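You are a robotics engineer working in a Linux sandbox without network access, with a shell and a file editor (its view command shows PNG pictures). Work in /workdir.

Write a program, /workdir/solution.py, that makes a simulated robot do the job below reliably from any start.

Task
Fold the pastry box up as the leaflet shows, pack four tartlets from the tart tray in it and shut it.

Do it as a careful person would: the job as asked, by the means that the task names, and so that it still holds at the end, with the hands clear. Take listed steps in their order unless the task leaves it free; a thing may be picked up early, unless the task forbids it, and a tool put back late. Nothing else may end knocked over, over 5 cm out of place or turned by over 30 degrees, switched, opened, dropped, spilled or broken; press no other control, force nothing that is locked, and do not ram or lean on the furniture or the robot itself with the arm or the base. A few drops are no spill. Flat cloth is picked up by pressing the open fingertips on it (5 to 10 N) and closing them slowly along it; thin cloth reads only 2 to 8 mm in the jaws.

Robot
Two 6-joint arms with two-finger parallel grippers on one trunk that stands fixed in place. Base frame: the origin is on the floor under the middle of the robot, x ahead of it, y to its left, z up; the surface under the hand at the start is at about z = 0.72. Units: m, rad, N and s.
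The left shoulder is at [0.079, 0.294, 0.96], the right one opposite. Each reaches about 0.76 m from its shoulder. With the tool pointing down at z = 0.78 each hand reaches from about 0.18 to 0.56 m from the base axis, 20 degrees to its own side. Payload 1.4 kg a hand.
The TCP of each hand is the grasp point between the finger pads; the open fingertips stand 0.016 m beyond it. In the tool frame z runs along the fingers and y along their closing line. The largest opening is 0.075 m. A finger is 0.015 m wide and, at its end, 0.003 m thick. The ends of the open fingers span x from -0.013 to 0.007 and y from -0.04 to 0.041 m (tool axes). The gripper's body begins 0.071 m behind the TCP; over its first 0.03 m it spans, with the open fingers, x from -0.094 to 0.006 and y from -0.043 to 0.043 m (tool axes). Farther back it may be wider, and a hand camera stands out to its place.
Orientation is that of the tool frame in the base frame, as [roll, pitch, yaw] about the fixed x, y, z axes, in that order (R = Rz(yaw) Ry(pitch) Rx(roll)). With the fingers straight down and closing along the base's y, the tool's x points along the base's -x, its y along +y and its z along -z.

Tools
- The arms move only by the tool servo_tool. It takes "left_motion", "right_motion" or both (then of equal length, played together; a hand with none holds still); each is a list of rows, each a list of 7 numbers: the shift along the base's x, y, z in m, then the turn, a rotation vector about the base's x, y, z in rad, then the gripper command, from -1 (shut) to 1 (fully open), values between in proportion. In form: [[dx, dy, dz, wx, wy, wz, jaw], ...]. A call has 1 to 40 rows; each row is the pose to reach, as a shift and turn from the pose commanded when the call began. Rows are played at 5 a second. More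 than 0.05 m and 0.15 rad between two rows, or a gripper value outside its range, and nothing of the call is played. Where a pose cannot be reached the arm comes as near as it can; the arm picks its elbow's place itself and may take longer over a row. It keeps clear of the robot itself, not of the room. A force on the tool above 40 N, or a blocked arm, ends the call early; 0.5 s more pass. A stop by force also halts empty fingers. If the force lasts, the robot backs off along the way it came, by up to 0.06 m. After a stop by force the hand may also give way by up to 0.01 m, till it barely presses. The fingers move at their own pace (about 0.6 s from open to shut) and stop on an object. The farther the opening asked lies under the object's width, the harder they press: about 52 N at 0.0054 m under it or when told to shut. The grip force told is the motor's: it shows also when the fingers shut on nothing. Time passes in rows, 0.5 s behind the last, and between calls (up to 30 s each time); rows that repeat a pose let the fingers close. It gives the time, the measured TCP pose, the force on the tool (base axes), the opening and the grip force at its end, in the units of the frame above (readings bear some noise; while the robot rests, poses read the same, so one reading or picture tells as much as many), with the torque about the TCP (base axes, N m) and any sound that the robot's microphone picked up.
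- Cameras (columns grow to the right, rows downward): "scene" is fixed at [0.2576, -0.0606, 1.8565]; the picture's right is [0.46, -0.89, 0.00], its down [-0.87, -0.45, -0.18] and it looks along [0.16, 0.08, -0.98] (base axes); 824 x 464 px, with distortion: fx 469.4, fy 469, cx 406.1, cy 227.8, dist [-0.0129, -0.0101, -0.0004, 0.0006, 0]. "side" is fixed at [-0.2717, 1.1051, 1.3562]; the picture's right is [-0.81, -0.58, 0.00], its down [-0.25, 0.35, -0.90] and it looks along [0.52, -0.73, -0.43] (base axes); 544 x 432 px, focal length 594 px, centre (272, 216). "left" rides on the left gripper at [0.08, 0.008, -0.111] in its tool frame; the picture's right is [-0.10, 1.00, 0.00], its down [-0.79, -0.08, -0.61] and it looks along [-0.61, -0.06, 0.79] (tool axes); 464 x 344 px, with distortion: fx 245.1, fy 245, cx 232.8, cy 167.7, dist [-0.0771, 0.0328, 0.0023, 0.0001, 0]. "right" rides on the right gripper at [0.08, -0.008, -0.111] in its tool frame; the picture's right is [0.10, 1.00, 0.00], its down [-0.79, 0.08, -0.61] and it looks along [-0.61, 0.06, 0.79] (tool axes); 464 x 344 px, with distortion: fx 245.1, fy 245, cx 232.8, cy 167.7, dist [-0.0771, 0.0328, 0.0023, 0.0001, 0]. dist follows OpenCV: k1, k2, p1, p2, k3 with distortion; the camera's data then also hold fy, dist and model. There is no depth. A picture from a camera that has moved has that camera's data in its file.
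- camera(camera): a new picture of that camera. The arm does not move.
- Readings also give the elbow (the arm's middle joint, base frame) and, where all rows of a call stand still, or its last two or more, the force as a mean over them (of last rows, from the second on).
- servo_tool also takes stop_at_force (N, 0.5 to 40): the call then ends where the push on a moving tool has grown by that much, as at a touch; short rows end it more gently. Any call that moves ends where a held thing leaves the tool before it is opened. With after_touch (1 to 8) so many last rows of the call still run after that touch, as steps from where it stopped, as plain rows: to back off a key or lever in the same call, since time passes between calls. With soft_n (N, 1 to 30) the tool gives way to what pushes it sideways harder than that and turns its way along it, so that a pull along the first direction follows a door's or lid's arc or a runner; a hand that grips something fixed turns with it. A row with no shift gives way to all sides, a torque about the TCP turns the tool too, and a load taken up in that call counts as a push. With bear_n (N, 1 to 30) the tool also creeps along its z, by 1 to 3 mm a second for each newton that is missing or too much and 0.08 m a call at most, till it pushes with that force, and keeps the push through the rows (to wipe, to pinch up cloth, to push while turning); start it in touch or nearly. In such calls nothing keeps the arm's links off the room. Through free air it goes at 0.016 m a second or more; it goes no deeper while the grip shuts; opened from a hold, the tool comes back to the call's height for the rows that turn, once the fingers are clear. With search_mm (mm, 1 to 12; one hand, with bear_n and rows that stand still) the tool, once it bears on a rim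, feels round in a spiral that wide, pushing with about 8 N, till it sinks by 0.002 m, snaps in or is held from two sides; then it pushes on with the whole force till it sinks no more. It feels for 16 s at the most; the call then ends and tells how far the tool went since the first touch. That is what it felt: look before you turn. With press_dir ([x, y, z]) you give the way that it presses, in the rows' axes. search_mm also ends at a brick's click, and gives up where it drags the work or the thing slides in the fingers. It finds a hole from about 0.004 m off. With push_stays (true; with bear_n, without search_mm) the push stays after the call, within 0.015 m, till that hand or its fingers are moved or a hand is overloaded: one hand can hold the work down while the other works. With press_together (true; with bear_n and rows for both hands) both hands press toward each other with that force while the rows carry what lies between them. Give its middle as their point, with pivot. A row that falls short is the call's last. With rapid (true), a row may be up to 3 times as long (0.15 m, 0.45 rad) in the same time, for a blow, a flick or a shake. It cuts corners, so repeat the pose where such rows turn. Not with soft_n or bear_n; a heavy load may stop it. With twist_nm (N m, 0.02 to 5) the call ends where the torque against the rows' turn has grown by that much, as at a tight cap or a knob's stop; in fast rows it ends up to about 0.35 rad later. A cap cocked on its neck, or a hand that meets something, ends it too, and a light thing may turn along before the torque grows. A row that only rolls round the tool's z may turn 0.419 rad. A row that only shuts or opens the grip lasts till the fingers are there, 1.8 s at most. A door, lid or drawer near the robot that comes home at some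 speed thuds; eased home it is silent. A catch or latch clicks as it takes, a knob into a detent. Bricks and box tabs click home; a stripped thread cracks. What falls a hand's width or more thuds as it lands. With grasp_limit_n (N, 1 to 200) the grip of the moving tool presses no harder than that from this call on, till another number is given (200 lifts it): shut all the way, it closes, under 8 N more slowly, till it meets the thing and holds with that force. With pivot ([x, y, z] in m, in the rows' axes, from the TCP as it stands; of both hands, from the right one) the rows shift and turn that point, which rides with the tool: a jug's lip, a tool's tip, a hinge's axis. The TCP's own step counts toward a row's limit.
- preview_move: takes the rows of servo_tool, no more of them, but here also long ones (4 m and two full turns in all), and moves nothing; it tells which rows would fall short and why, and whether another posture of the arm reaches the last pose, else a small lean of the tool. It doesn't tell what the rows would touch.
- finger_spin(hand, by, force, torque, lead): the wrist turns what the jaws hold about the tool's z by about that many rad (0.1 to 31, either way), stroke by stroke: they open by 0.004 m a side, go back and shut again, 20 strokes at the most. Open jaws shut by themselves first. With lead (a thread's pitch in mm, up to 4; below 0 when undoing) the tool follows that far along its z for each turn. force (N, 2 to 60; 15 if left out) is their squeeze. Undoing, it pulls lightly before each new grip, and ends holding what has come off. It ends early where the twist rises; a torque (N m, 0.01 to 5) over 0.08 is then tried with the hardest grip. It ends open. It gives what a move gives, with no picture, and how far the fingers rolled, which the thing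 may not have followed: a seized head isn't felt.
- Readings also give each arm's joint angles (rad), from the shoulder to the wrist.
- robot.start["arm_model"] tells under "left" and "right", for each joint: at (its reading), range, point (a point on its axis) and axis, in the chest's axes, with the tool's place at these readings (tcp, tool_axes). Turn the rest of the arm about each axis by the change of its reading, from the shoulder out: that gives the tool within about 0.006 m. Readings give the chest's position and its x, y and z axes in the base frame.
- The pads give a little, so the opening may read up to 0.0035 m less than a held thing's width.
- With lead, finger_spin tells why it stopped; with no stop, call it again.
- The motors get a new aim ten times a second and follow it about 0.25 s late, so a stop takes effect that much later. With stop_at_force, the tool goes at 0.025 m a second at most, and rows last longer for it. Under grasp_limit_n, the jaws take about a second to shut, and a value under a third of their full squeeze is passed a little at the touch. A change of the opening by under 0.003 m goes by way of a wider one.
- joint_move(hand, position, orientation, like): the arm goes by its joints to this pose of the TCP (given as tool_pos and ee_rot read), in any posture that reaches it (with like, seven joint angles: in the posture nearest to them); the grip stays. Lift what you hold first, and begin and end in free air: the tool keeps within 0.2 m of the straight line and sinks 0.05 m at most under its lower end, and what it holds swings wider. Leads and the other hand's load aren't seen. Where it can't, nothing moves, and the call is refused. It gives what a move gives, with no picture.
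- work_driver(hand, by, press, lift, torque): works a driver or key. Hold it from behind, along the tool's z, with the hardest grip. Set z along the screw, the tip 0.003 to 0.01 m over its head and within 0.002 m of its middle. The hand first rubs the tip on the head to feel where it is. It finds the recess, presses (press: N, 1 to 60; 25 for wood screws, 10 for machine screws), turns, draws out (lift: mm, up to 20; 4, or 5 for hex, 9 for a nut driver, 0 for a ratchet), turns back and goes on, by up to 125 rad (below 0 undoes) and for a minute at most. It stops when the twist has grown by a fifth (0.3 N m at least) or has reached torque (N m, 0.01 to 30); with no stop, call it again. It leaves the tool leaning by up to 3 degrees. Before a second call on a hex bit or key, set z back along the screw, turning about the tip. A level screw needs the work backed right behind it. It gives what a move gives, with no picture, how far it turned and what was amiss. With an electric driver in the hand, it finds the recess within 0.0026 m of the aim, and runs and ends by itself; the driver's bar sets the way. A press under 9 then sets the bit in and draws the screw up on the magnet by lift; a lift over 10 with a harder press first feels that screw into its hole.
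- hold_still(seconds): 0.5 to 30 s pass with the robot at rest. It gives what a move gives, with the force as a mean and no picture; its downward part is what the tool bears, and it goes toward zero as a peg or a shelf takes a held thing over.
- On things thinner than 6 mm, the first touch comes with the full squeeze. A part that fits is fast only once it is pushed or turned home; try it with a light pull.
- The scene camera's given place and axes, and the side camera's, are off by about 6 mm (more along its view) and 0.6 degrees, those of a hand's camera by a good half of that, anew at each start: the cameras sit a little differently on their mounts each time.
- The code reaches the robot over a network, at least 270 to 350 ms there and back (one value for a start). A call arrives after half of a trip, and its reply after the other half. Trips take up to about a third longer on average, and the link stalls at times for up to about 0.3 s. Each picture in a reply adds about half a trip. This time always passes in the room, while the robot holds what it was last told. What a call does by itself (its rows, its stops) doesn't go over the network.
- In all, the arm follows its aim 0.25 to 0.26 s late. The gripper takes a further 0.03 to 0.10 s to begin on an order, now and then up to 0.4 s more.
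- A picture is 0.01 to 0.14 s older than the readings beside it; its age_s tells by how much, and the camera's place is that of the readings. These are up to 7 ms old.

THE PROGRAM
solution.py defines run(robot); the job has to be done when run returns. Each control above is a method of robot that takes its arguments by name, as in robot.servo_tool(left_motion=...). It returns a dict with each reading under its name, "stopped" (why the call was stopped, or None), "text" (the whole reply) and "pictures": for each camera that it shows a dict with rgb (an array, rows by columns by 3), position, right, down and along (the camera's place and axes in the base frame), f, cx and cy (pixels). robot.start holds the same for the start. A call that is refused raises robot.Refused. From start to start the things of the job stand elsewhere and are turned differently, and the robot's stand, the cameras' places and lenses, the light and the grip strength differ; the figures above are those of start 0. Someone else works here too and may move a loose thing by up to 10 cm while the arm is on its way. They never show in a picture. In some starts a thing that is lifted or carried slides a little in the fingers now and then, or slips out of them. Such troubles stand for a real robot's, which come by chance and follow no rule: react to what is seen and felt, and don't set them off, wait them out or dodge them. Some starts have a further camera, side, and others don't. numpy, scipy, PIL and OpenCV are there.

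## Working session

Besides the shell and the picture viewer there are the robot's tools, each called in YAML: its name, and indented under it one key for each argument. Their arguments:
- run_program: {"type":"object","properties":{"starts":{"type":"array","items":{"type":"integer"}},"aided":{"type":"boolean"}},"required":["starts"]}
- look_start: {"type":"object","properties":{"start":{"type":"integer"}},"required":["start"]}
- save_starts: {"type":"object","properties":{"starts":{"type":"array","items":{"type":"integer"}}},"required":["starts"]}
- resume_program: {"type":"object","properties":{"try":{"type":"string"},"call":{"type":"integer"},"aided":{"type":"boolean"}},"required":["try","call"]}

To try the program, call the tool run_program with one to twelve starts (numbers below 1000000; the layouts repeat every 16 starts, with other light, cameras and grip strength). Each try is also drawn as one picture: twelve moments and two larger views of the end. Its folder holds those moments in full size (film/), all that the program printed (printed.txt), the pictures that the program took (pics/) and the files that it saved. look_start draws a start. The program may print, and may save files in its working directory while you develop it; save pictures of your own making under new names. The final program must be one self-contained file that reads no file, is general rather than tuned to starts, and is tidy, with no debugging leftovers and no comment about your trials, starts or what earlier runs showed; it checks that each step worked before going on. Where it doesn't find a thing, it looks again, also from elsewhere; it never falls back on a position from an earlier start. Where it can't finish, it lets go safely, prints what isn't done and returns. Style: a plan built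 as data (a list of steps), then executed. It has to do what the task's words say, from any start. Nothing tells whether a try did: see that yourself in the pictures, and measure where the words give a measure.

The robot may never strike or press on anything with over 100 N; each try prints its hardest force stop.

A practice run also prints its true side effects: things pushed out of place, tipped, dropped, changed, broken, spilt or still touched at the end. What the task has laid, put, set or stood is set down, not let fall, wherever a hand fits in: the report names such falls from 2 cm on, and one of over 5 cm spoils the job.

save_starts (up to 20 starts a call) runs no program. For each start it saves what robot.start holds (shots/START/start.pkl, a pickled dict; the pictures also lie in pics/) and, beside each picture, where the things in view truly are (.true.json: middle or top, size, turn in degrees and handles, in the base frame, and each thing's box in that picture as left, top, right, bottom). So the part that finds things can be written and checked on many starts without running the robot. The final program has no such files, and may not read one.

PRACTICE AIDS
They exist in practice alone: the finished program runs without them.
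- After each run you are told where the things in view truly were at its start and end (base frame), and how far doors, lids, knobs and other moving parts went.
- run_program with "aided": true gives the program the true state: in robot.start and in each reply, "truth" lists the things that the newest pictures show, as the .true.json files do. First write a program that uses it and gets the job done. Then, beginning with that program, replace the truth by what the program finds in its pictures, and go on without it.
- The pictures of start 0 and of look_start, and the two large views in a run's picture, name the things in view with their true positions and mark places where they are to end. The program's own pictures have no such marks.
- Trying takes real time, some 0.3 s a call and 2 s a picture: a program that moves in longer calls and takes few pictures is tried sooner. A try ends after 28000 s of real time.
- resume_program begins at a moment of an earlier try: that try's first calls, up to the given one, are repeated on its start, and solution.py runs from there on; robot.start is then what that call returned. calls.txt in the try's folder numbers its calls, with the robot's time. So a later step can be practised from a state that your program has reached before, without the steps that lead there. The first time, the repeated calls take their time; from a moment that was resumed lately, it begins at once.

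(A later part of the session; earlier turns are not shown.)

```bash
cd /workdir && sed -n 790,1044p steps.py; cat dev.py; cat sg.sh; cat solution.py; nproc
```

```text
                return min(self.slack(hand, poses), room(poses[0], opening, others), 6) - abs(turned) / 100
            return max((merit(turned), turned) for turned in range(-90, 91, 15) if abs(turned * tilt) <= 1200)

        def free(slot):
            return min([58, *(np.linalg.norm(slot - at) for at in packed)]) + np.linalg.norm(slot - home) / 100

        def carries():
            if self.mock: return True  # DEV
            return 40 < self.opening(hand) < 62
        home, packed = self.in_box(shift(*shoulder(hand)))[:2, 3], self.packed
        *others, at = sorted((self.in_box(standing(*at, 0))[:2, 3] for at in self.loose), key=lambda at: np.linalg.norm(at - home))
        slot = max(SLOTS, key=free)
        if free(slot) < 56:
            slot = max((np.array(at, float) for at in itertools.product(range(-45, 46, 9), range(-41, 50, 9))), key=free)
        picks = {tilt: best(at, tilt, 74, others) for tilt in range(0, 51, 5)}
        puts = {tilt: best(slot, tilt, 64, packed) for tilt in range(0, 46, 5)}
        tilt, lean = max(((a, b) for a in picks for b in puts if abs(a - b) <= 10),
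                         key=lambda ab: min(picks[ab[0]][0], puts[ab[1]][0]) - ab[0] / 50 - abs(ab[0] - ab[1]) / 3)
        pick, put = picks[tilt][1], puts[lean][1]
        print("choose", f0(at), f0(slot), tilt, lean, pick, put, f"{picks[tilt][0]:.0f} {puts[lean][0]:.0f}")  # DEV
        self.travel(hand, held(at, 66, tilt, pick), 75, over=70)
        for _ in range(3):
            near = min(self.tartlets(hand), key=lambda found: np.linalg.norm(found - at), default=None)
            if self.mock: near = at  # DEV
            if near is None or np.linalg.norm(near - at) > 45:
                return False
            dbg(self, f"tart {f0(near)} was {f0(at)} true {true_tart(self, near)}", hand, pt=PADS)  # DEV
            at, moved = near, np.linalg.norm(near - at)
            if moved < 12:
                break
            self.move(**{hand: [held(at, 66, tilt, pick)] * 2})
        self.move(100, **{hand: [held(at, 42, tilt, pick)]})
        self.settle(hand)
        self.move(50, **{hand: [held(at, depth, tilt, pick)] * 2})
        dbg(self, "around", hand)  # DEV
        self.move(50, **{hand: [(held(at, depth, tilt, pick), 0)] * 8}, grasp_limit_n=6)
        dbg(self, f"gripped {true_tart(self, at)}", hand)  # DEV
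        if carries():
            self.move(100, **{hand: [held(at, 64, tilt, pick), held(slot, 64, lean, put)]})
            self.settle(hand)
            dbg(self, f"over {true_tart(self, slot)}", hand)  # DEV
        if not carries():
            self.move(60, **{hand: [(self.pose(hand), 70), shift(z=50) @ self.pose(hand)]})
            return False
        down = held(slot, 19, lean, put)
        self.move(50, **{hand: [down, Leg(down, None, (0, 0, -1)), Leg(down, None, (0, 0, -1))]})
        self.settle(hand)
        dbg(self, f"down {true_tart(self, slot)}", hand)  # DEV
        self.move(50, **{hand: [(down, 64)] * 4 + [held(slot, 75, lean, put)]})
        dbg(self, f"left {true_tart(self, slot)}", hand)  # DEV
        return True

    def lid_at(self, angle, **angles):
        """The panels with the lid pushed on to an angle from the table: the back wall yields first."""
        wall = np.interp(angle, [min(self.angle("BW+LID"), 105), 110], [self.belief["BW"], 90])
        return self.frames(BW=wall, LID=angle - wall, **angles)

    def prop(self, hand, y, jaw, stances, push=0.0):
        """Set the fingertips on the table before a wall, as a stop for the box."""
        def path(heading, lean, aside):
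            pose, out = turn(y=-aside) @ turn(x=lean) @ tool([0, 0, 0], heading), np.sign(y)
            points = apply(pose, np.r_[finger_points(1, jaw), finger_points(-1, jaw)])
            low = points[points[:, 2] < 38 + points[:, 2].min()]
            pose = shift(0, y - out * (out * low[:, 1]).min(), -low[:, 2].min()) @ pose
            return [(shift(0, 12 * out, 60) @ pose, jaw), shift(0, 9 * out, 6) @ pose, Leg(shift(z=4) @ pose, jaw, (0, push / 2, 0)),
                    Leg(pose, jaw, (0, push / 2, -14)), Leg(pose, jaw, (0, push, -14))]

        def gap(_, *how):
            return min(self.clearance(hand, path(*how)[3].pose, self.lid_at(angle)) for angle in (130, 145, 160)) - 5
        _, *how = self.choose(path, [(hand, *stance) for stance in stances], gap=gap)
        self.travel(hand, *path(*how)[0])
        self.inspect(hand)
        self.move(80, **{hand: path(*how)[1:3]})
        self.settle(hand)
        self.move(50, **{hand: path(*how)[3:]})
        self.holder = hand
        dbg(self, "propped", hand)  # DEV

    def lower_lid(self, hand="left"):
        """Push the lid over from behind with shut fingers, and keep it nearly shut."""
        def leg(angle, gap, heading, pitch):
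            frames = self.lid_at(angle)
            lid, along = frames[NAMES.index("LID")], np.interp(angle, [115, 150], [145, 72])
            pose = shift(*apply(lid, (0, 123.5 + along, 0))) @ turn(x=-40) @ tool([0, 0, 0], heading, 0, pitch)
            return Leg(touch(frames, "LID", pose, SHUT_FINGERS, gap), 0, min(1, (angle - start) / 40) * 130 / along * lid[:3, 2])

        def path(*how):
            behind = leg(start, 12, *how)
            return [behind.pose @ shift(z=-45), behind, *(leg(angle, 0, *how) for angle in np.linspace(start, 160, 12))]
        start = min(self.angle("BW+LID"), 150)
        _, *how = self.choose(path, [(hand, heading, pitch) for pitch in (0, 10, -10, 20, -20, 30, -30) for heading in (180, 0)], 4)
        self.travel(hand, path(*how)[0], 0)
        self.inspect(hand)
        self.move(70, **{hand: path(*how)[1:]})
        self.settle(hand, within=2)
        dbg(self, "pushed", *HANDS)  # DEV
        self.belief.expect("BW", 90, 2)
        self.belief.expect("LID", 70, 5)

    def fork(self, lift, ahead, below, clear, push, heading, pitch):
        """The leg for two open fingers: one lies on the lid, which stands open by lift, and the other hangs over its front.

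        The front fingertip is ahead of the flap's crease and below the lid's face; the hand is rolled by clear to
        lift the other finger off, and it pushes along the lid and into it.
        """
        lid, tip = self.frames(BW=90, LID=90 - lift)[NAMES.index("LID")], finger(-1 if heading == 180 else 1, 75, -1.5)
        lean = np.degrees(np.arcsin(below / 75)) + clear - lift
        return Leg(shift(*apply(lid, (0, 286 + ahead, below))) @ turn(x=lean) @ tool([0, 0, 0], heading, 0, pitch, tip), 75,
                   lid[:3, :3] @ (0, -push[0], push[1]), tip)

    def before_flap(self, gap, force, *how):
        bend = self.belief["TUCK"]
        return self.fork(17, 29 * cos(bend) - 2 + 1.1 * gap, 29 * sin(bend) + 7.5, 0, (force, 1), *how)

    def take_lid(self, hand="right"):
        """Take the lid over with open fingers: one lies on it, the other stands before its flap. Returns the hand's stance."""
        def path(*how):
            on = self.before_flap(5, 0, *how)
            return [shift(0, -4, 35) @ on.pose, on]
        self.holder = None
        _, *how = self.choose(lambda *how: path(*how) + [self.fork(*row, *how) for row in TUCKING], [
            (hand, heading, pitch) for heading in (180, 0) for pitch in (0, 10, -10, 20, -20, 30, -30)], 4)
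        self.holder = other(hand)
        pose = self.goal[hand].pose
        self.move(80, **{hand: [pose, shift(0, -25, 50) @ pose]})
        self.travel(hand, path(*how)[0], 75)
        self.inspect(hand, {"LID": 70})
        self.move(50, **{hand: path(*how)})
        self.settle(hand)
        dbg(self, "forked", *HANDS)  # DEV
        pose, self.holder = self.goal[other(hand)].pose, hand
        self.move(80, **{other(hand): [pose @ shift(z=-50)]})
        return how

    def tuck_in(self, how, hand="right"):
        """Bend the lid's flap in, steer it behind the front wall and press the lid down."""
        self.inspect(hand, {"LID": 73})
        self.move(40, **{hand: [self.before_flap(-1, 2, *how)]})
        dbg(self, f"touch {f0(apply(self.pose(hand), self.goal[hand].point)[1:])} for {f0(apply(self.goal[hand].pose, self.goal[hand].point)[1:])}", hand)  # DEV
        for k, row in enumerate(TUCKING):
            leg = self.fork(*row, *how)
            self.move(50, **{hand: [leg]})
            dbg(self, f"raw {f0(apply(self.pose(hand), leg.point)[1:])}")  # DEV
            if k not in (0, 3, 5):
                self.settle(hand, within=1.5, limit=10 if k < 7 else 5)
            if k in (2, 4, 7):
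                self.trim[hand] *= 0
            if k in (1, 4): self.view(hand)  # DEV
            dbg(self, f"aim {f0(apply(leg.pose, leg.point)[1:])} has {f0(apply(self.pose(hand), leg.point)[1:])} left {f0(self.lag('left')[:3])}", hand)  # DEV
        self.holder, prop = None, self.goal[other(hand)].pose
        self.move(60, **{hand: [leg.pose, shift(0, -15, 80) @ leg.pose], other(hand): [prop, shift(0, 30, 70) @ prop]})

    def shut(self):
        self.prop("right", -90, 0, [(heading, lean, aside) for aside in (0, 15) for lean in (45, 38, 52) for heading in (180, 150, 210)])
        self.lower_lid()
        how = self.take_lid()
        self.prop("left", 82, 70, [(90, -26, 0)], -3)
        self.tuck_in(how)
        self.belief.expect("LID", 66, 10)
        self.park("left")
        self.wait(8)
        self.hover("right", (0, -60), 150)
        self.inspect("right", {"BW": 87, "LID": 93, "TUCK": 85}, {"BW": 80, "LID": 66, "TUCK": 64})

    def angle(self, creases):
        """The sum of the angles of creases, given as "A+B"."""
        return sum(self.belief[name] for name in creases.split("+"))

    def put_back(self):
        """Take the box back to where it is meant to be, if it has been moved."""
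        if self.target is None or self.holder or self.angle("BW+LID") > 100:
            return
        off = self.belief["box"] - self.target
        if np.hypot(*off[:2]) > 35 or abs(off[2]) > 18:
            if self.packed:
                self.hold_front(self.target)
                self.let_go()
            else:
                self.slide(self.target)

    def do(self, step):
        """Try a step till its creases have their angles; after a failed try the box is searched for anew."""
        def reached():
            return all(self.angle(creases) >= least for creases, least in step.goal.items())
        for attempt in range(step.tries):
            self.relocated = attempt > 0
            try:
                if self.relocated:
                    for name in {name for creases in step.goal for name in creases.split("+")}:
                        self.belief.loosen(name, 15)
                    self.locate()
                    self.survey("left", (0, 0))
                    if step.goal and reached():
                        return
                self.put_back()
                step.action(self, *step.arguments)
                if reached():
                    return
                reason = "the fold did not stay"
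            except (Failed, self.robot.Refused) as failure:
                reason = str(failure)
            print("  !!", self.robot.n, step.name, "failed:", reason[:100])  # DEV
        raise Failed(reason)

    def clear_hands(self):
        self.let_go()
        for hand in HANDS:
            try:
                self.park(hand)
            except (Failed, self.robot.Refused) as failure:
                print(f"The {hand} hand is not back at its place: {failure}")


# ------------------------------------------------------------------ the plan
# A goal gives the least angles that creases must have after the step. A place is the box's x, y and turn.

Step = namedtuple("Step", "name action arguments goal tries", defaults=((), {}, 4))
PLAN = [
    Step("find the blank and the tray", Job.find_things),
    Step("learn how the left arm is off", Job.calibrate, ["left"]),
    Step("slide the blank between the arms", Job.place_blank, [(380, 175, 0)]),
    Step("learn how the right arm is off", Job.calibrate, ["right"]),
    Step("raise the right side", Job.raise_side, ["RS", "RBE", (385, 175, 10), (385, 175, -5)], {"RS": 38}),
    Step("raise the left side", Job.raise_side, ["LS", "LBE", (385, 175, -5), (385, 165, 0)], {"LS": 38}),
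    Step("set the right side upright", Job.bend, ["RS", (147, 143, 139), (76, 84), 14, 10], {"RS": 70}),
    Step("set the left side upright", Job.bend, ["LS", (147, 143, 139), (76, 84), 14, 10, (385, 165, 0)], {"LS": 70}),
    Step("fold the left back ear in", Job.fold_ear, ["left", "LBE", 80], {"LBE": 60}),
    Step("fold the right back ear in", Job.fold_ear, ["left", "RBE", 80], {"RBE": 60}),
    Step("fold the left front ear in", Job.fold_ear, ["right", "LFE", 70], {"LFE": 52}),
    Step("fold the right front ear in", Job.fold_ear, ["right", "RFE", 70], {"RFE": 52}),
    Step("raise the front wall", Job.tip_over, ["FW", (385, 165, 0)], {"FW": 12}),
    Step("roll the inner wall over the ears and lock it", Job.roll_front),
    Step("raise the back wall", Job.tip_over, ["BW", (370, 170, 4)], {"BW": 15}),
    Step("raise the lid", Job.raise_lid, [(385, 175, 20)], {"BW": 30}),
    Step("fold the right wing in", Job.fold_wing, ["RW", (385, 175, 20)], {"RW": 76}),
    Step("fold the left wing in", Job.fold_wing, ["LW", (385, 175, 5)], {"LW": 76}),
    Step("fold the lid's flap in", Job.fold_tuck, [(385, 175, 5)], {"TUCK": 45}),
    Step("bring the box to the tray", Job.bring_to_tray, [(385, 80, 0)]),
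    Step("pack four tartlets", Job.pack, [4]),
    Step("shut the lid", Job.shut, [], {"BW+LID": 170}),
]


def run(robot):
    job = Job(robot)
    job = begin(robot, Job)  # DEV
    for k, step in enumerate(PLAN):
        if not job.step <= k <= job.last: continue  # DEV
        try:
            job.do(step)
        except Failed as failure:
            print(f"Could not {step.name}: {failure}. Not done: " + "; ".join(step.name for step in PLAN[k:]) + ".")
            break
        finished(job, k, step)  # DEV
    job.clear_hands()
import pickle,os,glob,re
from core import *
np.set_printoptions(precision=1,suppress=True,linewidth=220)
SH={'left side':'LS','right side':'RS','left front ear':'LFE','right front ear':'RFE','left back ear':'LBE','right back ear':'RBE','front wall':'FW','wall top':'WT','inner wall':'IW','back wall':'BW','lid':'LID','left lid wing':'LW','right lid wing':'RW','lid flap':'TUCK'}
f1=lambda v:' '.join('%.1f'%x for x in v)
f0=lambda v:' '.join('%.0f'%x for x in v)
LOG=[]
import builtins
_print=builtins.print
ONLY=[]
SHOW=[None]   # None: all; else only the lines that start with one of these
def _log(*a,**k):
    t=' '.join(map(str,a))
    if k.get('file'): return _print(*a,**k)
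    if os.getcwd()!='/workdir':
        with open('all.txt','a') as f: f.write(t+'\n')
    if SHOW[0] is None or t.startswith(SHOW[0]): _print(t)
builtins.print=_log
def truth(c):
    ang={}; box=None
    for t in c.reply.get('truth') or []:
        if t['name']=='pastry box': box=t
        elif 'now' in t and 'pastry' in t['name']: k=t['name'][11:]; ang[SH.get(k,k)]=t['now']
    return box,ang
def say(c,tag,*hands,pt=None):
    box,ang=truth(c); s=tag
    for h in hands:
        p=finger(0,0) if pt is None else pt
        LOG.append((h,c.aim[h],c.reading(h),c.reply[h+'_contact_force'],c.reply[h+'_ft_torque'],tag)); pickle.dump(LOG,open('log.pkl','wb'))
        s+=f" | {h[0]} {f1(apply(c.pose(h),p))} F {f0(c.force(h))} w{c.opening(h):.1f}"
        if c.reply[h+'_grip_force']>1.5: s+=f" g{c.reply[h+'_grip_force']:.0f}"
    if box: s+=f" | box {f0(apply(inverse(c.belief.box()),1000*np.array(box['centre'])))} y{(box['yaw']-c.belief['box'][2]+180)%360-180:.0f} t{box['tilt']:.0f}"
    s+=' '+' '.join(f'{k}{ang[k]:.0f}' for k in CREASES if abs(ang.get(k,0))>0.9 and (not ONLY or k in ONLY))
    snd=[l for l in c.reply['text'].split('\n') if not l.startswith(('left_','right_','time_s','chest','left joints','right joints','Pictures','pictures'))]
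    snd=' '.join(l for l in snd if not l.startswith(('stops so far','taken','stopped'))).replace('approached as far as the arm can','').replace('; the commanded pose is now the measured one','')
    print(s,snd[:110])
    if 'out of reach' in c.reply['text'] and not getattr(c,'lax',0): raise SystemExit
def from_truth(c,box=True,spread=(8,8,3)):
    b,ang=truth(c)
    if box and b: c.belief.expect('box',[b['centre'][0]*1e3,b['centre'][1]*1e3,b['yaw']],spread)
    for k,v in ang.items(): c.belief.expect(k,v,0.3 if abs(v)<1 else 1)
def draw(c,view,name,sc=2):
    im=view.rgb[:,:,::-1]; im=(255*np.clip(im/np.percentile(im,99.5),0,1)**0.75).astype(np.uint8); im=cv2.resize(im,None,fx=sc,fy=sc,interpolation=cv2.INTER_CUBIC)
    F=inverse(c.belief.eye(view))@c.belief.panels()
    for p in view.pixels(on_panels(F,RIM_PANEL,RIM_POINT+[0,0,1.5])):
        if abs(p).max()<2000: cv2.circle(im,tuple(((p+.5)*sc-.5).round().astype(int)),1,(255,0,0),-1)
    cv2.imwrite(name+'.jpg',im,[1,85])
def look(c,h,wide=False,quiet=False):
    v=c.view(h); a=apply(c.pose(h),finger(0,0)) if h in HANDS else np.zeros(3)
    s=c.belief.see_box(v,wide)
    if not quiet: print('  look',h,'%.2f'%s,c.belief.debug['found'],'innov',f1(apply(c.pose(h),finger(0,0))-a) if h in HANDS else '','box',c.belief['box'])
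    return v
def save(c,key): pickle.dump((c.belief.x,c.belief.cov,c.mounts,c.trim,c.aim,c.jaw,c.goal),open(f'{key}.pkl','wb'))
def load(c,key,aim=True):
    f=sorted(glob.glob(f'/workdir/runs/*/{key}.pkl'))[-1]; d=pickle.load(open(f,'rb')); c.belief.x,c.belief.cov,c.mounts=d[:3]
    if aim: c.trim,c.aim,c.jaw,c.goal=d[3:]
def natural(c,h,p):
    d=apply(inverse(c.belief.box()),shoulder(h))-p
    return np.degrees(np.arctan2(d[1],d[0]))
def reachable(c,h,p,heading,need=4):
    "least outward lean"
    a=natural(c,h,np.array(p,float))
    for lean in range(0,50,5):
        T=shift(*p)@turn(-lean*sin(a),lean*cos(a),0)@tool([0,0,0],heading)
        if margin(h,c.belief.box()@T)>need: break
    return T
def park(c,h):
    return inverse(c.belief.box())@tool([300,400 if h=='left' else -330,900],180)
def calibrate(c):
    from_truth(c)
    c.move(right=[(park(c,'right'),75)])
    for h,views in (('left',[([0,0,150],180),([0,60,110],110),([0,-60,90],215),([-30,-40,50],150)]),('right',[([0,0,150],215),([0,-60,90],265),([0,-70,90],160),([20,-70,50],215)])):
        got=False
        for i,(p,head) in enumerate(views):
            T=reachable(c,h,p,head)
            c.move(**{h:[(T,75),T,T]},speed=200); v=c.view(h)
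            if not got: got=c.belief.see_fingers(v,c.opening(h))
            a=apply(c.pose(h),finger(0,0)); s=c.belief.see_box(v,wide=i<2)
            print('cal',h[0],'%.2f'%s,c.belief.debug['found'],'innov',f1(apply(c.pose(h),finger(0,0))-a),got,'lag',c.lag(h))
        c.move(**{h:[park(c,h)]},speed=200)

def leaning(c,h,p,heading,lean,point=finger(0,0)):
    a=natural(c,h,np.array(p,float))
    return shift(*p)@turn(-lean*sin(a),lean*cos(a),0)@tool([0,0,0],heading,point=point)

_y=np.load('/workdir/col.npy')
def balls(h,T,j):
    F=list(links(h,joints(h,T)[0])); F[-1]=T; x=_y; P=[];R=[]
    def add(k,a,b,r,n,r2=None):
        u=np.linspace(0,1,n)[:,None]; P.append(apply(F[k],(1-u)*np.array(a)+u*np.array(b))); R.append(r+u[:,0]*((r if r2 is None else r2)-r))
    for s in(-1,1): add(4,[0,s*(j/2+3),8],[-40,s*(j/2+25),-55],8,4,8)
    add(4,[x[8],-50,-85],[x[8],50,-85],8,4)
    add(4,[x[12],-x[13],x[14]],[x[12],x[13],x[14]],x[15],4)
    add(4,[-44,0,x[16]],[-44,0,x[17]],x[18],3)
    add(4,[x[19],0,x[20]],[x[21],0,x[22]],x[23],3,x[24])
    add(2,[x[25],0,x[26]],[x[27],0,x[28]],x[29],3,x[30])
    add(1,[30,0,50],[225,0,62],45,6,30)
    return np.concatenate(P),np.concatenate(R)
def arm_gap2(A,B,ja=0,jb=0):
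    P,R=balls('left',A,ja);Q,S=balls('right',B,jb); return (np.linalg.norm(P[:,None]-Q,axis=2)-R[:,None]-S).min()
def body_gap(h,T,j=0):
    P,R=balls(h,T,j); q=np.abs(P-[-200,0,788])-[364,450,88]
    return (np.linalg.norm(np.maximum(q,0),axis=1)+np.minimum(q.max(1),0)-R).min()

# ---- harness
class Counted:
    def __init__(s,robot,n): s.r=robot; s.n=n; s.start=robot.start; s.Refused=robot.Refused
    def __getattr__(s,k):
        f=getattr(s.r,k)
        def g(**kw):
            s.n+=1; r=f(**kw)
            if r.get('stopped'): print('  !!',s.n,r['stopped'][:90])
            for l in r.get('text','').split('\n'):
                if re.search('sound|click|heard|thud|crack',l,re.I): print('  !!',s.n,l[:120])
            return r
        return g
QUIET=[]
def dbg(c,tag,*hands,view=None,pt=None,names=()):
    n=getattr(c.robot,'n',0)
    if view is not None and not getattr(c,'mock',0): draw(c,view,f'fit{n:03d}')
    if view is not None:
        ang=truth(c)[1]
        tag+=''.join(f' {k}={c.belief[k]:.0f}~{c.belief.spread(k):.0f}' for k in CREASES if k in names or abs(ang.get(k,c.belief[k])-c.belief[k])>9)
    c.lax=1; say(c,f'{n} '+tag,*hands,pt=pt)
FIRST=[0]; LAST=[99]; PREP=[None]
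def begin(robot,cls):
    "a fresh job, or the saved one of the moment that is resumed"
    t=robot.start['time_s']; job=cls.__new__(cls)
    if t<0.5:
        job.__init__(Counted(robot,0)); job.step=FIRST[0]; job.last=LAST[0]; job.mock=type(robot).__name__=='Mock'
        if job.mock: from_truth(job); job.belief.x[job.belief.at['box'][2]]=(job.belief['box'][2]+90)%360-90
        if PREP[0]: PREP[0](job)
        return job
    best=None
    for f in glob.glob('/workdir/runs/*/state_*.pkl'):
        if int(f[14:17])<96: continue
        d=pickle.load(open(f,'rb')); r=d['reply']
        e=abs(r['time_s']-t)/1000+sum(np.abs(np.array(r[h+'_tool_pos'])-robot.start[h+'_tool_pos']).sum() for h in HANDS)
        if best is None or e<best[0]-1e-9 or (abs(e-best[0])<1e-9 and f>best[1]): best=(e,f,d)
    e,f,d=best; print('resumed',f[14:],'%.4f'%e); n=d.pop('calls'); job.__dict__.update(d); job.robot=Counted(robot,n); job.mock=False; job.reply={**d['reply'],**robot.start}; job.last=LAST[0]
    if PREP[0]: PREP[0](job)
    return job
def keep(job):
    d={k:v for k,v in job.__dict__.items() if k!='robot'}; d['reply']={k:v for k,v in job.reply.items() if k!='pictures'}; d['calls']=job.robot.n
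    pickle.dump(d,open(f'state_{job.robot.n:04d}.pkl','wb'))
def finished(job,k,step):
    job.step=k+1; job.wait(0.5); keep(job)
    say(job,f'== step {k} {step.action.__name__} {[x for x in step.arguments if isinstance(x,(str,int))]} call {job.robot.n} t{job.reply["time_s"]:.0f}')
def aid(c,view,guesses):
    box,ang=truth(c)
    if not c.mock: pickle.dump(dict(camera=view.camera,pic=c.reply['pictures'][view.camera],tool=view.tool,belief=c.belief,guesses=guesses,ang=ang,box=box,jaw=dict(c.jaw)),open(f'view{c.robot.n:03d}.pkl','wb'))

def keepview(c,view):
    if not c.mock: pickle.dump(dict(camera=view.camera,pic=c.reply['pictures'][view.camera],tool=view.tool,belief=c.belief,truth=c.reply.get('truth'),jaw=dict(c.jaw)),open(f'tview{c.robot.n:03d}.pkl','wb'))
def true_tart(c,at):
    T=[(apply(inverse(c.belief.box()),1000*np.array(t['centre'])),t['tilt']) for t in c.reply.get('truth') or [] if t['name']=='tartlet']
    if not T: return '-'
    p,t=min(T,key=lambda p:np.linalg.norm(p[0][:2]-at)); return f0(p)+f' t{t}'
#!/bin/bash
# sg.sh RUN STARTS FROM_STEP TO_STEP [width]: the log between two steps
for s in ${2//,/ }; do d=runs/$(printf %03d $((10#$1)))_start$s; [ -f $d/all.txt ] || continue; echo "--- $s"; awk -v a="== step $(($3-1)) " -v b="== step $4 " -v z=$3 'BEGIN{f=(z==0)} index($0,a)==1{f=1;next} f{print} index($0,b)==1{f=0}' $d/all.txt | sed -E 's/ +/ /g; s/ t0( |$)/ /; s/(-?[0-9]+)\.[0-9]( |$)/\1 /g; s/ ('"${DROP:-ZZ}"')-?[0-9]+//g; s/ (l|r) ([-0-9]+) ([-0-9]+) ([-0-9]+) F/ \1 \2 \3 \4 F/; s/ +/ /g' | { [ -n "$NOBOX" ] && sed -E 's/\| box [-0-9]+ [-0-9]+ [-0-9]+ y[-0-9]+//' || cat; } | grep -E "${PAT:-.}" | head -${N:-400} | cut -c1-${5:-140}; done
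import sys; sys.path.insert(0,'/workdir')
import dev
from steps import *
dev.SHOW[0]=('  !! XX','Could','The ')
2
```

```bash
cd /workdir && ls runs | tail -14; NOBOX=1 ./sg.sh 96 16,18,25 9 9 150
```

```text
094_start7
095_start7
096_start16
096_start17
096_start18
096_start19
096_start20
096_start22
096_start25
096_start26
096_start27
096_start29
096_start30
096_start31
--- 16
choose left -120 20 slack 6
138 see 0.90 RFE=0~0 RBE=30~2  RS86 LS78 RFE-10 LFE-1 RBE-3 RW1 
140 swept | l 67 54 23 F 3 -0 -2 w0 g40  RS80 LS78 RFE-10 LFE-1 RBE-4 LBE81 
143 held | l 54 62 16 F -1 0 -1 w0 g40  RS80 LS78 RFE-10 LFE-1 RBE-4 LBE81 
145 see 0.87 RFE=0~0 RBE=27~13  RS80 LS78 RFE-10 LFE-1 RBE-4 LBE81 
 !! 145 fold the right back ear in failed: the fold did not stay
149 found 0.95 scene 386 221 -0  LBE81 
choose left 0 slack 37
151 see 0.88 RFE=0~0  RS80 LS78 RFE-10 LFE-1 RBE-4 LBE81 
choose right 181 30 17 slack 15
154 see 0.87 RFE=0~0  RS80 LS78 RFE-10 LFE-1 RBE-4 LBE81 
155 pinned | r -4 -49 1 F -1 0 14 w0 g40  RS80 LS78 RFE-10 LFE-1 RBE-4 LBE81 
choose left -120 10 slack 5
157 see 1.00 RFE=0~0  RS80 LS78 RFE-10 LFE-1 RBE-4 RW1 
159 swept | l 66 55 20 F -1 -1 -1 w0 g39  RS80 LS78 RFE-10 LFE-1 RBE158 LBE81 
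163 held | l 59 61 17 F -2 0 2 w0 g40  RS80 LS78 RFE-10 RBE146 LBE81 
165 see 0.97 RFE=0~0 RBE=82~3  RS80 LS78 RFE-10 RBE83 LBE81 
== step 9 fold_ear ['left', 'RBE', 80] call 166 t403  RS80 LS78 RFE-10 RBE83 LBE81 
--- 18
choose left -120 10 slack 5
136 see 0.89 RBE=30~2  RS86 LS77 RFE-8 LFE-1 RBE-3 RW1 
138 swept | l 67 55 22 F 1 0 -0 w0 g40  RS76 LS77 RFE-8 LFE-1 RBE-4 LBE82 
142 held | l 60 63 15 F -0 -0 0 w0 g40  RS76 LS77 RFE-8 LFE-1 RBE-4 LBE82 
144 see 0.74 RS=88~1 RBE=30~15  RS76 LS77 RFE-8 LFE-1 RBE-4 LBE82 
 !! 144 fold the right back ear in failed: the fold did not stay
148 found 0.73 scene 391 180 1  LBE82 
choose left 0 slack 32
150 see 0.73 RS=88~1  RS76 LS77 RFE-8 LFE-1 RBE-4 LBE82 
choose right 180 30 37 slack 17
153 see 0.84 RS=88~1  RS76 LS77 RFE-8 LFE-1 RBE-4 LBE82 
154 pinned | r -3 -51 0 F -2 -2 15 w0 g40  RS76 LS77 RFE-8 LFE-1 RBE-4 LBE82 
choose left -120 10 slack 5
156 see 0.72 RS=88~1  RS76 LS77 RFE-8 LFE-1 RBE-4 RW1 
158 swept | l 67 55 21 F -0 1 0 w0 g41  RS78 LS77 RFE-8 LFE-1 RBE161 LBE82 
162 held | l 60 62 16 F -1 -1 1 w0 g40  RS78 LS77 RFE-8 LFE-1 RBE147 LBE82 
164 see 0.88 RS=88~1 RBE=83~3  RS78 LS77 RFE-8 LFE-1 RBE84 LBE82 
== step 9 fold_ear ['left', 'RBE', 80] call 165 t405  RS78 LS77 RFE-8 LFE-1 RBE84 LBE82 
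--- 25
choose left -120 10 slack 5
175 see 0.85 RBE=29~2  RS86 LS76 RFE-9 LFE-1 RBE-3 RW1 
177 swept | l 67 55 20 F 0 -1 -1 w0 g41  RS75 LS76 RFE-9 LFE-1 RBE-3 LBE79 
181 held | l 58 62 18 F -1 -0 1 w0 g41  RS75 LS76 RFE-9 LFE-1 RBE-3 LBE79 
183 see 0.76 RS=87~1 RBE=29~15  RS75 LS76 RFE-9 LFE-1 RBE-3 LBE79 
 !! 183 fold the right back ear in failed: the fold did not stay
187 found 0.69 scene 394 167 0  LBE79 
choose left 0 slack 37
189 see 0.59 RS=87~1  RS75 LS76 RFE-9 LFE-1 RBE-3 LBE79 
choose right 179 30 38 slack 20
192 see 0.86 RS=87~1  RS75 LS76 RFE-9 LFE-1 RBE-3 LBE79 
193 pinned | r -3 -48 -0 F 2 2 15 w0 g43  RS75 LS76 RFE-9 LFE-1 RBE-3 LBE79 
choose left -120 10 slack 5
195 see 0.86 RS=86~1  RS75 LS76 RFE-9 LFE-1 RBE-3 RW1 
197 swept | l 68 55 22 F 1 0 -2 w0 g40  RS78 LS76 RFE-9 LFE-1 RBE162 LBE79 
201 held | l 58 61 18 F -2 0 1 w0 g40  RS78 LS76 RFE-9 LFE-1 RBE145 LBE79 
203 see 0.88 RBE=82~3  RS78 LS76 RFE-9 LFE-1 RBE84 
== step 9 fold_ear ['left', 'RBE', 80] call 204 t486  RS78 LS76 RFE-9 LFE-1 RBE84 
```

```bash
cd /workdir && DROP='RS|LS|RFE|LFE|RBE|LBE|FW|WT|IW' N=45 ./sg.sh 96 17 14 14 150;  DROP='RS|LS|RFE|LFE|RBE|LBE|FW|WT|IW' ./sg.sh 96 18,19,25,30 14 15 150
```

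```text
--- 17
choose left 72 RS 1 0 0 slack 5
360 see 0.60 RFE=71~2 RBE=75~9 | box 13 1 2 y1 
361 clamped | l 86 0 16 F -1 -0 1 w2 g57 | box 16 2 5 y1 t3 
364 tipped | l 92 63 111 F -1 -4 13 w2 g57 | box 22 50 102 y-3 t53 BW3 RW1 
365 back | l 86 -10 35 F -3 4 9 w2 g57 | box 16 -1 25 y-1 t14 BW-1 
367 see 0.52 RFE=71~2 RBE=76~9 LBE=80~14 BW=13~1 | box 14 3 2 y1 BW-2 
 !! 367 raise the back wall failed: the fold did not stay
369 found 0.84 scene 382 171 2 LID=0~0 | box 4 1 2 y0 LID18 LW-2 
choose left 0 slack 41
371 see 0.71 RFE=71~2 RBE=75~9 LBE=80~14 BW=13~1 | box 7 -0 2 y-1 BW-2 
choose left 72 RS 1 0 0 slack 6
373 see 0.57 RFE=71~2 RBE=76~9 BW=13~1 | box 10 1 2 y1 BW-2 
374 clamped | l 83 1 14 F 0 0 1 w2 g57 | box 11 2 3 y1 t1 
377 tipped | l 88 63 110 F -1 -3 12 w2 g57 | box 18 51 103 y-2 t54 BW3 RW1 
378 back | l 86 -10 33 F -2 3 9 w2 g57 | box 15 -4 23 y-2 t13 BW-1 
380 see 0.66 RFE=71~2 RBE=75~9 LBE=78~14 BW=13~1 | box 13 -4 2 y-0 BW-2 
 !! 380 raise the back wall failed: the fold did not stay
382 found 0.90 scene 382 168 2 LID=0~0 | box 3 1 2 y-0 LID18 LW-2 
choose left 0 slack 41
384 see 0.84 RFE=71~2 RBE=75~9 LBE=79~14 BW=13~1 | box 7 1 2 y-1 BW-2 
choose left 72 RS 1 0 0 slack 6
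386 see 0.51 RFE=71~2 RBE=75~9 LBE=79~14 BW=13~1 | box 9 1 2 y0 BW-2 
387 clamped | l 85 0 16 F -1 1 0 w2 g57 | box 12 2 3 y0 t1 BW-1 
390 tipped | l 89 62 112 F -0 -3 13 w2 g56 | box 18 49 102 y-1 t53 BW3 RW1 
391 back | l 87 -13 36 F 1 2 7 w2 g57 | box 15 -3 24 y-2 t14 BW-2 
393 see 0.65 RFE=71~2 RBE=75~9 LBE=78~14 BW=13~1 | box 11 -1 2 y0 BW-2 
 !! 393 raise the back wall failed: the fold did not stay
395 found 0.90 scene 382 169 2 LID=0~0 | box 3 1 2 y-0 LID19 LW-2 
choose left 0 slack 41
397 see 0.84 RFE=71~2 RBE=74~9 LBE=79~14 WT=71~10 BW=14~1 | box 8 -0 2 y-1 BW-2 
choose left 72 RS 1 0 0 slack 7
399 see 0.53 RFE=71~2 RBE=74~9 LBE=78~14 WT=72~10 BW=13~1 | box 9 1 2 y0 BW-2 
400 clamped | l 83 0 15 F 0 0 -0 w2 g57 | box 11 1 2 y0 BW-1 
403 tipped | l 87 63 111 F -1 -3 12 w1 g57 | box 16 49 103 y0 t54 BW3 RW1 
404 back | l 88 -13 34 F -2 2 9 w2 g57 | box 16 -6 21 y-1 t13 BW-1 
406 see 0.71 RFE=71~2 RBE=74~9 LBE=78~14 WT=72~10 BW=13~1 | box 9 -4 2 y0 BW-2 
 !! 406 raise the back wall failed: the fold did not stay
Could not raise the back wall: the fold did not stay. Not done: raise the back wall; raise the lid; fold the right wing in; fold the left wing in; fol
--- 18
choose left 72 LS 1 0 -50 slack 10
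276 see 0.74 LS=76~1 RFE=72~2 | box -14 -3 1 y1 
277 clamped | l -83 -53 14 F 0 0 3 w2 g53 | box -17 -2 25 y1 t16 
280 tipped | l -83 58 131 F -0 -2 3 w2 g52 | box -12 82 89 y11 t70 BW69 
281 back | l -85 -54 14 F -0 1 2 w2 g53 | box -17 -1 19 y0 t12 BW30 
283 see 0.80 LS=76~1 RFE=72~2 BW=29~15 | box -21 -1 1 y-0 BW28 
== step 14 tip_over ['BW'] call 284 t721 | box -21 -1 1 y-0 BW28 
choose right -25 -15 1 slack 15
287 see 0.84 LS=76~1 RFE=73~1 | box -12 1 1 y1 
291 clamped | r -21 -85 28 F -0 -1 -0 w9 g22 | box -10 0 5 y-0 t2 BW27 
298 holding | r -22 -85 27 F 1 0 10 w8 g35 | box -9 2 2 y0 BW27 
choose left 100 15 0 0 -30 296 90 -1 slack 4
300 see 0.78 LS=76~1 RFE=73~1 | box -11 9 2 y0 LID-2 LW1 
304 clamped | l -27 275 91 F -0 1 0 w1 g53 | box -11 9 2 y0 LID-1 LW1 TUCK15 
305 turned | l -27 55 206 F -1 3 -0 w1 g53 | box -11 10 4 y0 t2 LID11 LW1 TUCK-3 
307 held | l -27 51 206 F 1 2 -0 w1 g53 | box -12 10 5 y0 t2 LID12 LW1 TUCK-4 
308 back | l -28 203 173 F -1 -1 0 w1 g53 | box -11 10 2 y0 LID2 LW1 TUCK-3 
310 see 0.88 LS=76~1 RFE=73~1 WT=70~7 BW=43~0 | box -9 10 2 y0 LW1 
== step 15 raise_lid [] call 311 t785 | box -9 10 2 y0 LW1 
--- 19
choose left 64 LS 1 0 0 slack 9
243 see 0.63 RFE=72~2 LFE=69~10 RBE=73~9 | box -4 -7 1 y-2 
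244 clamped | l -83 -2 13 F 1 0 -0 w2 g52 | box -1 -7 14 y-1 t9 BW1 
247 tipped | l -76 63 81 F -2 -1 5 w2 g52 | box 7 55 89 y7 t60 BW57 LW1 
248 back | l -84 -2 15 F -3 3 5 w2 g52 | box -1 -6 19 y-1 t10 BW24 
250 see 0.72 LS=81~1 RFE=72~2 LFE=69~8 RBE=73~9 BW=29~15 | box -5 -6 1 y-1 BW20 
== step 14 tip_over ['BW'] call 251 t608 | box -5 -6 1 y-1 BW20 
choose right -25 -15 1 slack 9
254 see 0.68 LS=81~1 RFE=73~2 LFE=75~6 | box -3 -8 1 y-1 BW20 
258 clamped | r -21 -83 25 F -0 -1 0 w8 g35 | box -3 -8 1 y-1 BW20 
265 holding | r -24 -81 24 F -5 -4 7 w8 g35 | box -9 -6 1 y-1 BW20 
choose left 100 15 0 0 30 296 90 -1 slack -1
267 see 0.77 LS=81~1 RFE=73~2 LFE=75~6 | box 1 -10 1 y-0 LID-2 
271 clamped | l 32 284 69 F -0 1 1 w2 g52 | box 1 -10 1 y-0 LID-1 TUCK14 
272 turned | l 33 57 206 F -1 4 -3 w2 g52 | box -1 -10 3 y1 t1 LID16 
275 held | l 33 49 206 F 2 1 -2 w2 g52 | box -0 -11 3 y-0 t1 LID12 TUCK-2 
276 back | l 33 198 176 F -2 -2 -1 w2 g52 | box 1 -11 2 y-0 t1 LID3 TUCK-4 
278 see 0.79 LS=81~1 RFE=73~2 LFE=75~6 BW=46~0 | box 3 -14 2 y-0 LID3 
== step 15 raise_lid [] call 279 t676 | box 3 -14 2 y-0 LID3 
--- 25
choose left 72 RS 1 0 0 slack 3
304 see 0.79 RFE=73~2 WT=54~7 IW=31~9 | box 6 -0 1 y0 
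305 clamped | l 83 7 7 F 0 -0 1 w1 g56 | box 6 2 10 y-2 t6 
308 tipped | l 84 75 76 F -1 -2 6 w1 g56 | box 8 71 84 y-6 t72 BW72 RW2 
309 back | l 86 8 8 F -2 1 1 w1 g56 | box 8 3 9 y-1 t5 BW32 
311 see 0.65 RFE=73~2 WT=55~7 IW=31~9 BW=30~1 | box 6 2 1 y1 BW30 
== step 14 tip_over ['BW'] call 312 t763 | box 6 2 1 y1 BW30 
choose right -25 -15 1 slack 13
315 see 0.89 RFE=73~2 WT=55~7 IW=31~9 | box -0 -1 1 y-0 BW30 
319 clamped | r -22 -84 31 F 0 1 1 w9 g24 | box 1 -1 4 y-1 t1 
326 holding | r -21 -83 28 F 1 1 10 w9 g23 | box 1 -0 1 y0 
choose left 100 15 0 0 0 296 90 -1 slack 4
328 see 0.82 RFE=73~2 WT=69~5 IW=14~6 | box 5 -6 1 y-0 LID-1 RW1 
333 clamped | l 0 266 106 F 0 1 0 w2 g56 | box 5 -6 2 y-0 TUCK14 
334 turned | l 2 51 211 F -3 2 -0 w2 g56 | box 7 -6 3 y-1 t1 LID9 
337 held | l 2 51 208 F 1 -0 2 w2 g55 | box 7 -6 1 y-0 LID10 
338 back | l -2 206 172 F -0 1 2 w2 g56 | box 4 -6 1 y1 LID2 
340 see 0.87 RFE=73~2 WT=67~4 IW=16~5 BW=44~0 | box 4 -4 1 y0 RW1 
== step 15 raise_lid [] call 341 t828 | box 4 -4 1 y0 RW1 
--- 30
choose left 72 RS 1 0 0 slack 3
271 see 0.48 RFE=72~1 RBE=77~6 | box -5 -0 1 y1 
 !! 271 raise the back wall failed: the box is not where it was
273 found 0.79 scene 393 178 -2 | box -6 1 1 y1 LW1 
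choose left 0 slack 34
275 see 0.66 RFE=72~1 RBE=77~6 | box -11 2 1 y1 
choose left 72 RS 1 0 0 slack 4
277 see 0.67 RFE=72~1 RBE=77~6 | box -8 -1 1 y1 
278 clamped | l 85 7 8 F -0 0 0 w2 g51 | box -4 2 8 y-1 t5 
281 tipped | l 90 71 100 F -2 -3 12 w2 g51 | box 2 65 106 y-4 t57 BW15 
282 back | l 88 -2 23 F -4 2 7 w2 g51 | box -0 -2 22 y-2 t10 BW2 
284 see 0.75 RFE=72~1 RBE=77~6 BW=17~6 | box -4 15 1 y1 
== step 14 tip_over ['BW'] call 285 t690 | box -4 15 1 y1 
choose right -25 -15 1 slack 11
288 see 0.77 RFE=72~1 BW=11~1 | box -7 0 1 y0 TUCK1 
292 clamped | r -21 -79 34 F 0 1 1 w8 g24 | box -7 4 2 y0 
299 holding | r -18 -80 32 F 2 1 12 w8 g24 | box -4 9 1 y0 TUCK1 
choose left 100 15 0 0 -30 296 90 -1 slack -7
302 see 0.56 RFE=72~1 LID=-0~0 | box -8 16 1 y-1 LID15 LW1 TUCK1 
305 clamped | l -28 288 51 F 0 1 1 w2 g51 | box -8 16 1 y-1 LID18 LW1 TUCK9 
306 turned | l -30 71 209 F -3 5 -3 w2 g51 | box -6 12 22 y-1 t13 LID74 LW1 TUCK-5 
310 held | l -33 65 206 F 0 3 0 w3 g51 | box -7 10 20 y1 t13 LID73 LW1 TUCK-12 
311 back | l -32 201 162 F -3 2 -0 w3 g51 | box -7 7 8 y0 t4 LID41 LW1 TUCK-12 
313 see 0.38 RFE=72~1 WT=75~8 BW=55~15 LID=-0~0 | box -6 6 2 y0 LID36 LW1 
== step 15 raise_lid [] call 314 t756 | box -6 6 1 y0 LID36 
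```

```bash
cd /workdir && DROP='RS|LS|RFE|LFE|RBE|LBE|FW|WT|IW' N=34 ./sg.sh 96 18 16 17 190;  DROP='RS|LS|RFE|LFE|RBE|LBE|FW|WT|IW' N=24 ./sg.sh 96 19,25 17 17 190
```

```text
--- 18
choose left 124 0 20 25 98 259 90 -1 slack 4
313 see 0.97 LS=76~1 RFE=73~1 WT=67~6 | box -8 8 2 y1 RW1 
318 clamped | l 100 198 127 F -0 0 3 w2 g53 | box -8 8 1 y1 LID25 
319 turned | l 65 135 167 F 2 -0 -0 w1 g53 | box -9 8 4 y1 t2 LID8 RW123 
323 held | l 64 135 169 F 1 1 -1 w1 g53 | box -9 8 5 y1 t2 LID6 RW124 
324 back | l 85 196 136 F -2 -0 0 w1 g53 | box -8 8 3 y1 t1 LID2 RW73 
326 see 0.86 LS=76~1 RFE=73~1 WT=68~6 BW=45~0 RW=72~1 | box -9 8 3 y1 t1 LID5 RW72 
choose left 150 15 0 0 98 259 45 1 slack 4
328 see 0.69 LS=76~1 RFE=73~1 WT=68~6 | box -9 5 3 y1 t1 LID5 RW72 
331 clamped | l 81 195 136 F 1 -0 1 w2 g52 | box -8 6 2 y-0 t1 LID5 RW86 
332 turned | l 60 204 129 F 2 -0 -1 w2 g53 | box -9 6 2 y1 t1 LID6 RW148 TUCK-4 
336 held | l 59 203 131 F 1 0 0 w2 g53 | box -9 6 3 y1 t1 LID5 RW149 TUCK-5 
337 back | l 77 195 141 F -2 -0 -1 w2 g53 | box -9 6 4 y1 t2 LID3 RW90 TUCK-1 
339 see 0.66 LS=76~1 RFE=73~1 WT=68~6 BW=47~1 RW=90~2 | box -9 5 3 y1 t1 LID5 RW89 TUCK-1 
== step 16 fold_wing ['RW'] call 340 t860 | box -9 5 3 y1 t1 LID5 RW89 TUCK-1 
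347 holding | r -22 -84 26 F 0 -1 10 w8 g35 | box -8 -0 2 y0 BW41 TUCK-1 
choose left 124 15 0 0 -98 259 135 -1 slack 4
349 short -1 -10 -49 -1 -3 1 q 63 -15 136 60 44 24 want 65 -17 138 59 41 24 | l -126 229 206 F 0 1 0 w36 | box -8 -0 2 y0 LW1 TUCK-1 
351 short -1 -9 -49 -1 -3 1 q 63 -15 136 60 44 24 want 65 -16 141 56 41 24 | l -126 229 206 F 1 1 0 w36 | box -8 -0 2 y0 LW1 TUCK-1 
353 short -1 -9 -49 -1 -3 1 q 63 -15 136 60 44 24 want 65 -16 141 56 41 24 | l -126 229 206 F 1 1 0 w36 | box -8 -0 2 y0 LW1 TUCK-1 
 !! 353 fold the left wing in failed: the left hand did not get to its place
357 found 0.81 scene 387 176 4 | box -10 -2 1 y1 LID5 RW89 LW1 TUCK-1 
choose left 0 slack 33
359 see 0.76 LS=76~1 RFE=73~1 WT=68~6 | box -11 -2 1 y0 BW40 
choose right 0 -15 1 slack 10
362 see 0.86 LS=76~1 RFE=73~1 WT=66~6 | box -11 -0 1 y0 TUCK-1 
366 clamped | r 3 -84 29 F 1 1 0 w9 g27 | box -11 2 4 y0 t1 TUCK-1 
373 holding | r 3 -85 28 F 1 1 11 w8 g26 | box -7 -0 1 y-1 TUCK-1 
choose left 124 15 0 0 -98 259 135 -1 slack 4
375 short 0 -4 -53 -1 -1 0 q 66 -13 136 62 40 30 want 66 -14 137 61 39 30 | l -128 227 206 F 1 1 0 w36 | box -7 -0 1 y-1 LW1 TUCK-1 
377 short 0 -4 -53 -1 -1 1 q 66 -13 136 62 40 30 want 66 -12 139 58 39 30 | l -128 227 206 F -0 1 1 w36 | box -7 -0 1 y-1 LW1 TUCK-1 
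379 short 1 -4 -53 -1 -1 1 q 66 -13 136 62 40 30 want 66 -12 139 58 39 30 | l -128 227 206 F 1 -1 0 w36 | box -7 -0 1 y-1 LW1 TUCK-1 
 !! 379 fold the left wing in failed: the left hand did not get to its place
383 found 0.83 scene 388 176 4 | box -10 -2 1 y0 LID6 RW89 LW1 TUCK-1 
--- 19
312 holding | r -24 -85 25 F 3 2 9 w9 g26 | box -8 -9 1 y-1 BW42 TUCK-1 
choose left 135 15 0 0 -98 259 135 -1 slack 4
314 short 1 -6 -49 -1 -2 1 q 63 -19 138 55 41 27 want 63 -20 140 54 39 27 | l -128 223 208 F 0 1 2 w35 | box -8 -9 1 y-1 LW1 TUCK-1 
316 short -0 -7 -49 -1 -2 0 q 63 -19 138 54 41 27 want 63 -19 143 50 39 27 | l -127 225 208 F 0 2 2 w35 | box -8 -9 1 y-1 LW1 TUCK-1 
318 short -0 -7 -49 -1 -2 0 q 63 -19 138 54 41 27 want 63 -19 143 50 39 27 | l -127 225 208 F 2 2 2 w35 | box -8 -9 1 y-1 LW1 TUCK-1 
 !! 318 fold the left wing in failed: the left hand did not get to its place
322 found 0.84 scene 376 173 4 | box 1 -8 1 y-0 BW42 LID6 RW88 LW1 TUCK-1 
choose left 0 slack 40
324 see 0.68 LS=81~1 RFE=73~2 RBE=69~3 | box 4 -9 1 y-1 BW42 
choose right -25 -15 1 slack 12
327 see 0.75 LS=81~1 RFE=73~2 | box -5 -8 1 y-2 BW42 TUCK-1 
331 clamped | r -22 -81 27 F 0 0 1 w9 g23 | box -5 -8 2 y-2 BW42 TUCK-1 
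338 holding | r -22 -83 25 F -6 -4 9 w9 g23 | box -6 -8 1 y-1 BW42 TUCK-1 
choose left 135 15 0 0 -98 259 135 -1 slack 4
340 short 0 -6 -47 -1 -2 1 q 61 -18 138 53 43 22 want 62 -21 140 52 41 21 | l -127 224 205 F -1 1 1 w36 | box -6 -8 1 y-1 LW1 TUCK-1 
342 short 0 -6 -47 -1 -2 1 q 61 -18 138 53 43 22 want 62 -19 143 49 41 21 | l -127 224 205 F -0 0 -0 w36 | box -6 -8 1 y-1 LW1 TUCK-1 
344 short 0 -6 -47 -1 -2 1 q 61 -18 138 53 43 22 want 62 -19 143 49 41 21 | l -127 224 205 F -0 1 0 w36 | box -6 -8 1 y-1 LW1 TUCK-1 
 !! 344 fold the left wing in failed: the left hand did not get to its place
348 found 0.83 scene 378 175 4 | box 1 -8 1 y-0 BW42 LID7 RW88 LW1 TUCK-1 
choose left 0 slack 40
350 see 0.71 LS=81~1 RFE=72~1 RBE=70~3 WT=77~8 | box 3 -8 1 y-1 BW42 
choose right -25 -15 1 slack 12
353 see 0.77 LS=81~1 RFE=72~1 WT=77~7 | box -4 -9 1 y-1 BW42 TUCK-1 
357 clamped | r -23 -80 30 F 1 0 0 w9 g24 | box -5 -8 2 y-1 BW41 TUCK-1 
--- 25
377 holding | r -14 -83 27 F 3 2 12 w9 g22 | box 11 0 2 y-1 BW43 TUCK-1 
choose left 135 15 0 0 -98 259 135 -1 slack 2
379 see 0.87 RFE=73~2 WT=67~4 IW=16~5 | box 8 -5 1 y-0 TUCK-1 
383 clamped | l -96 212 119 F 0 -1 0 w2 g57 | box 7 -5 2 y-0 LID1 LW13 TUCK-1 
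384 turned | l -56 204 128 F -3 0 0 w2 g55 | box 8 -5 2 y-0 t1 LID-1 LW132 TUCK-1 
386 held | l -62 203 128 F 1 1 -1 w2 g56 | box 6 -5 2 y1 LW134 TUCK-1 
387 back | l -83 196 138 F 3 0 -0 w2 g57 | box 6 -5 3 y1 t1 LW79 TUCK-1 
389 see 0.99 RFE=73~2 WT=67~4 IW=16~5 BW=42~1 LW=78~15 | box 6 -5 2 y0 LW77 TUCK-1 
choose left 150 15 20 25 -98 259 105 1 slack 4
391 see 0.75 RFE=73~2 WT=67~3 IW=16~5 | box 6 -4 1 y1 LW77 TUCK-1 
395 clamped | l -80 199 132 F -1 -1 -1 w1 g56 | box 5 -4 2 y2 LW90 TUCK-1 
396 turned | l -70 147 166 F -5 0 -0 w1 g56 | box 1 -3 4 y4 t2 LID2 LW145 TUCK-1 
400 held | l -63 143 163 F 0 1 -0 w1 g56 | box 2 -4 2 y3 LID2 LW147 TUCK-1 
402 back | l -82 195 133 F -2 3 3 w1 g56 | box 3 -5 1 y3 LW93 TUCK-1 
405 see 0.82 RFE=73~2 WT=71~3 IW=12~4 BW=40~0 LW=88~3 | box 5 1 1 y1 LW91 TUCK-1 
== step 17 fold_wing ['LW'] call 406 t989 | box 5 1 1 y1 LW91 TUCK-1 
```

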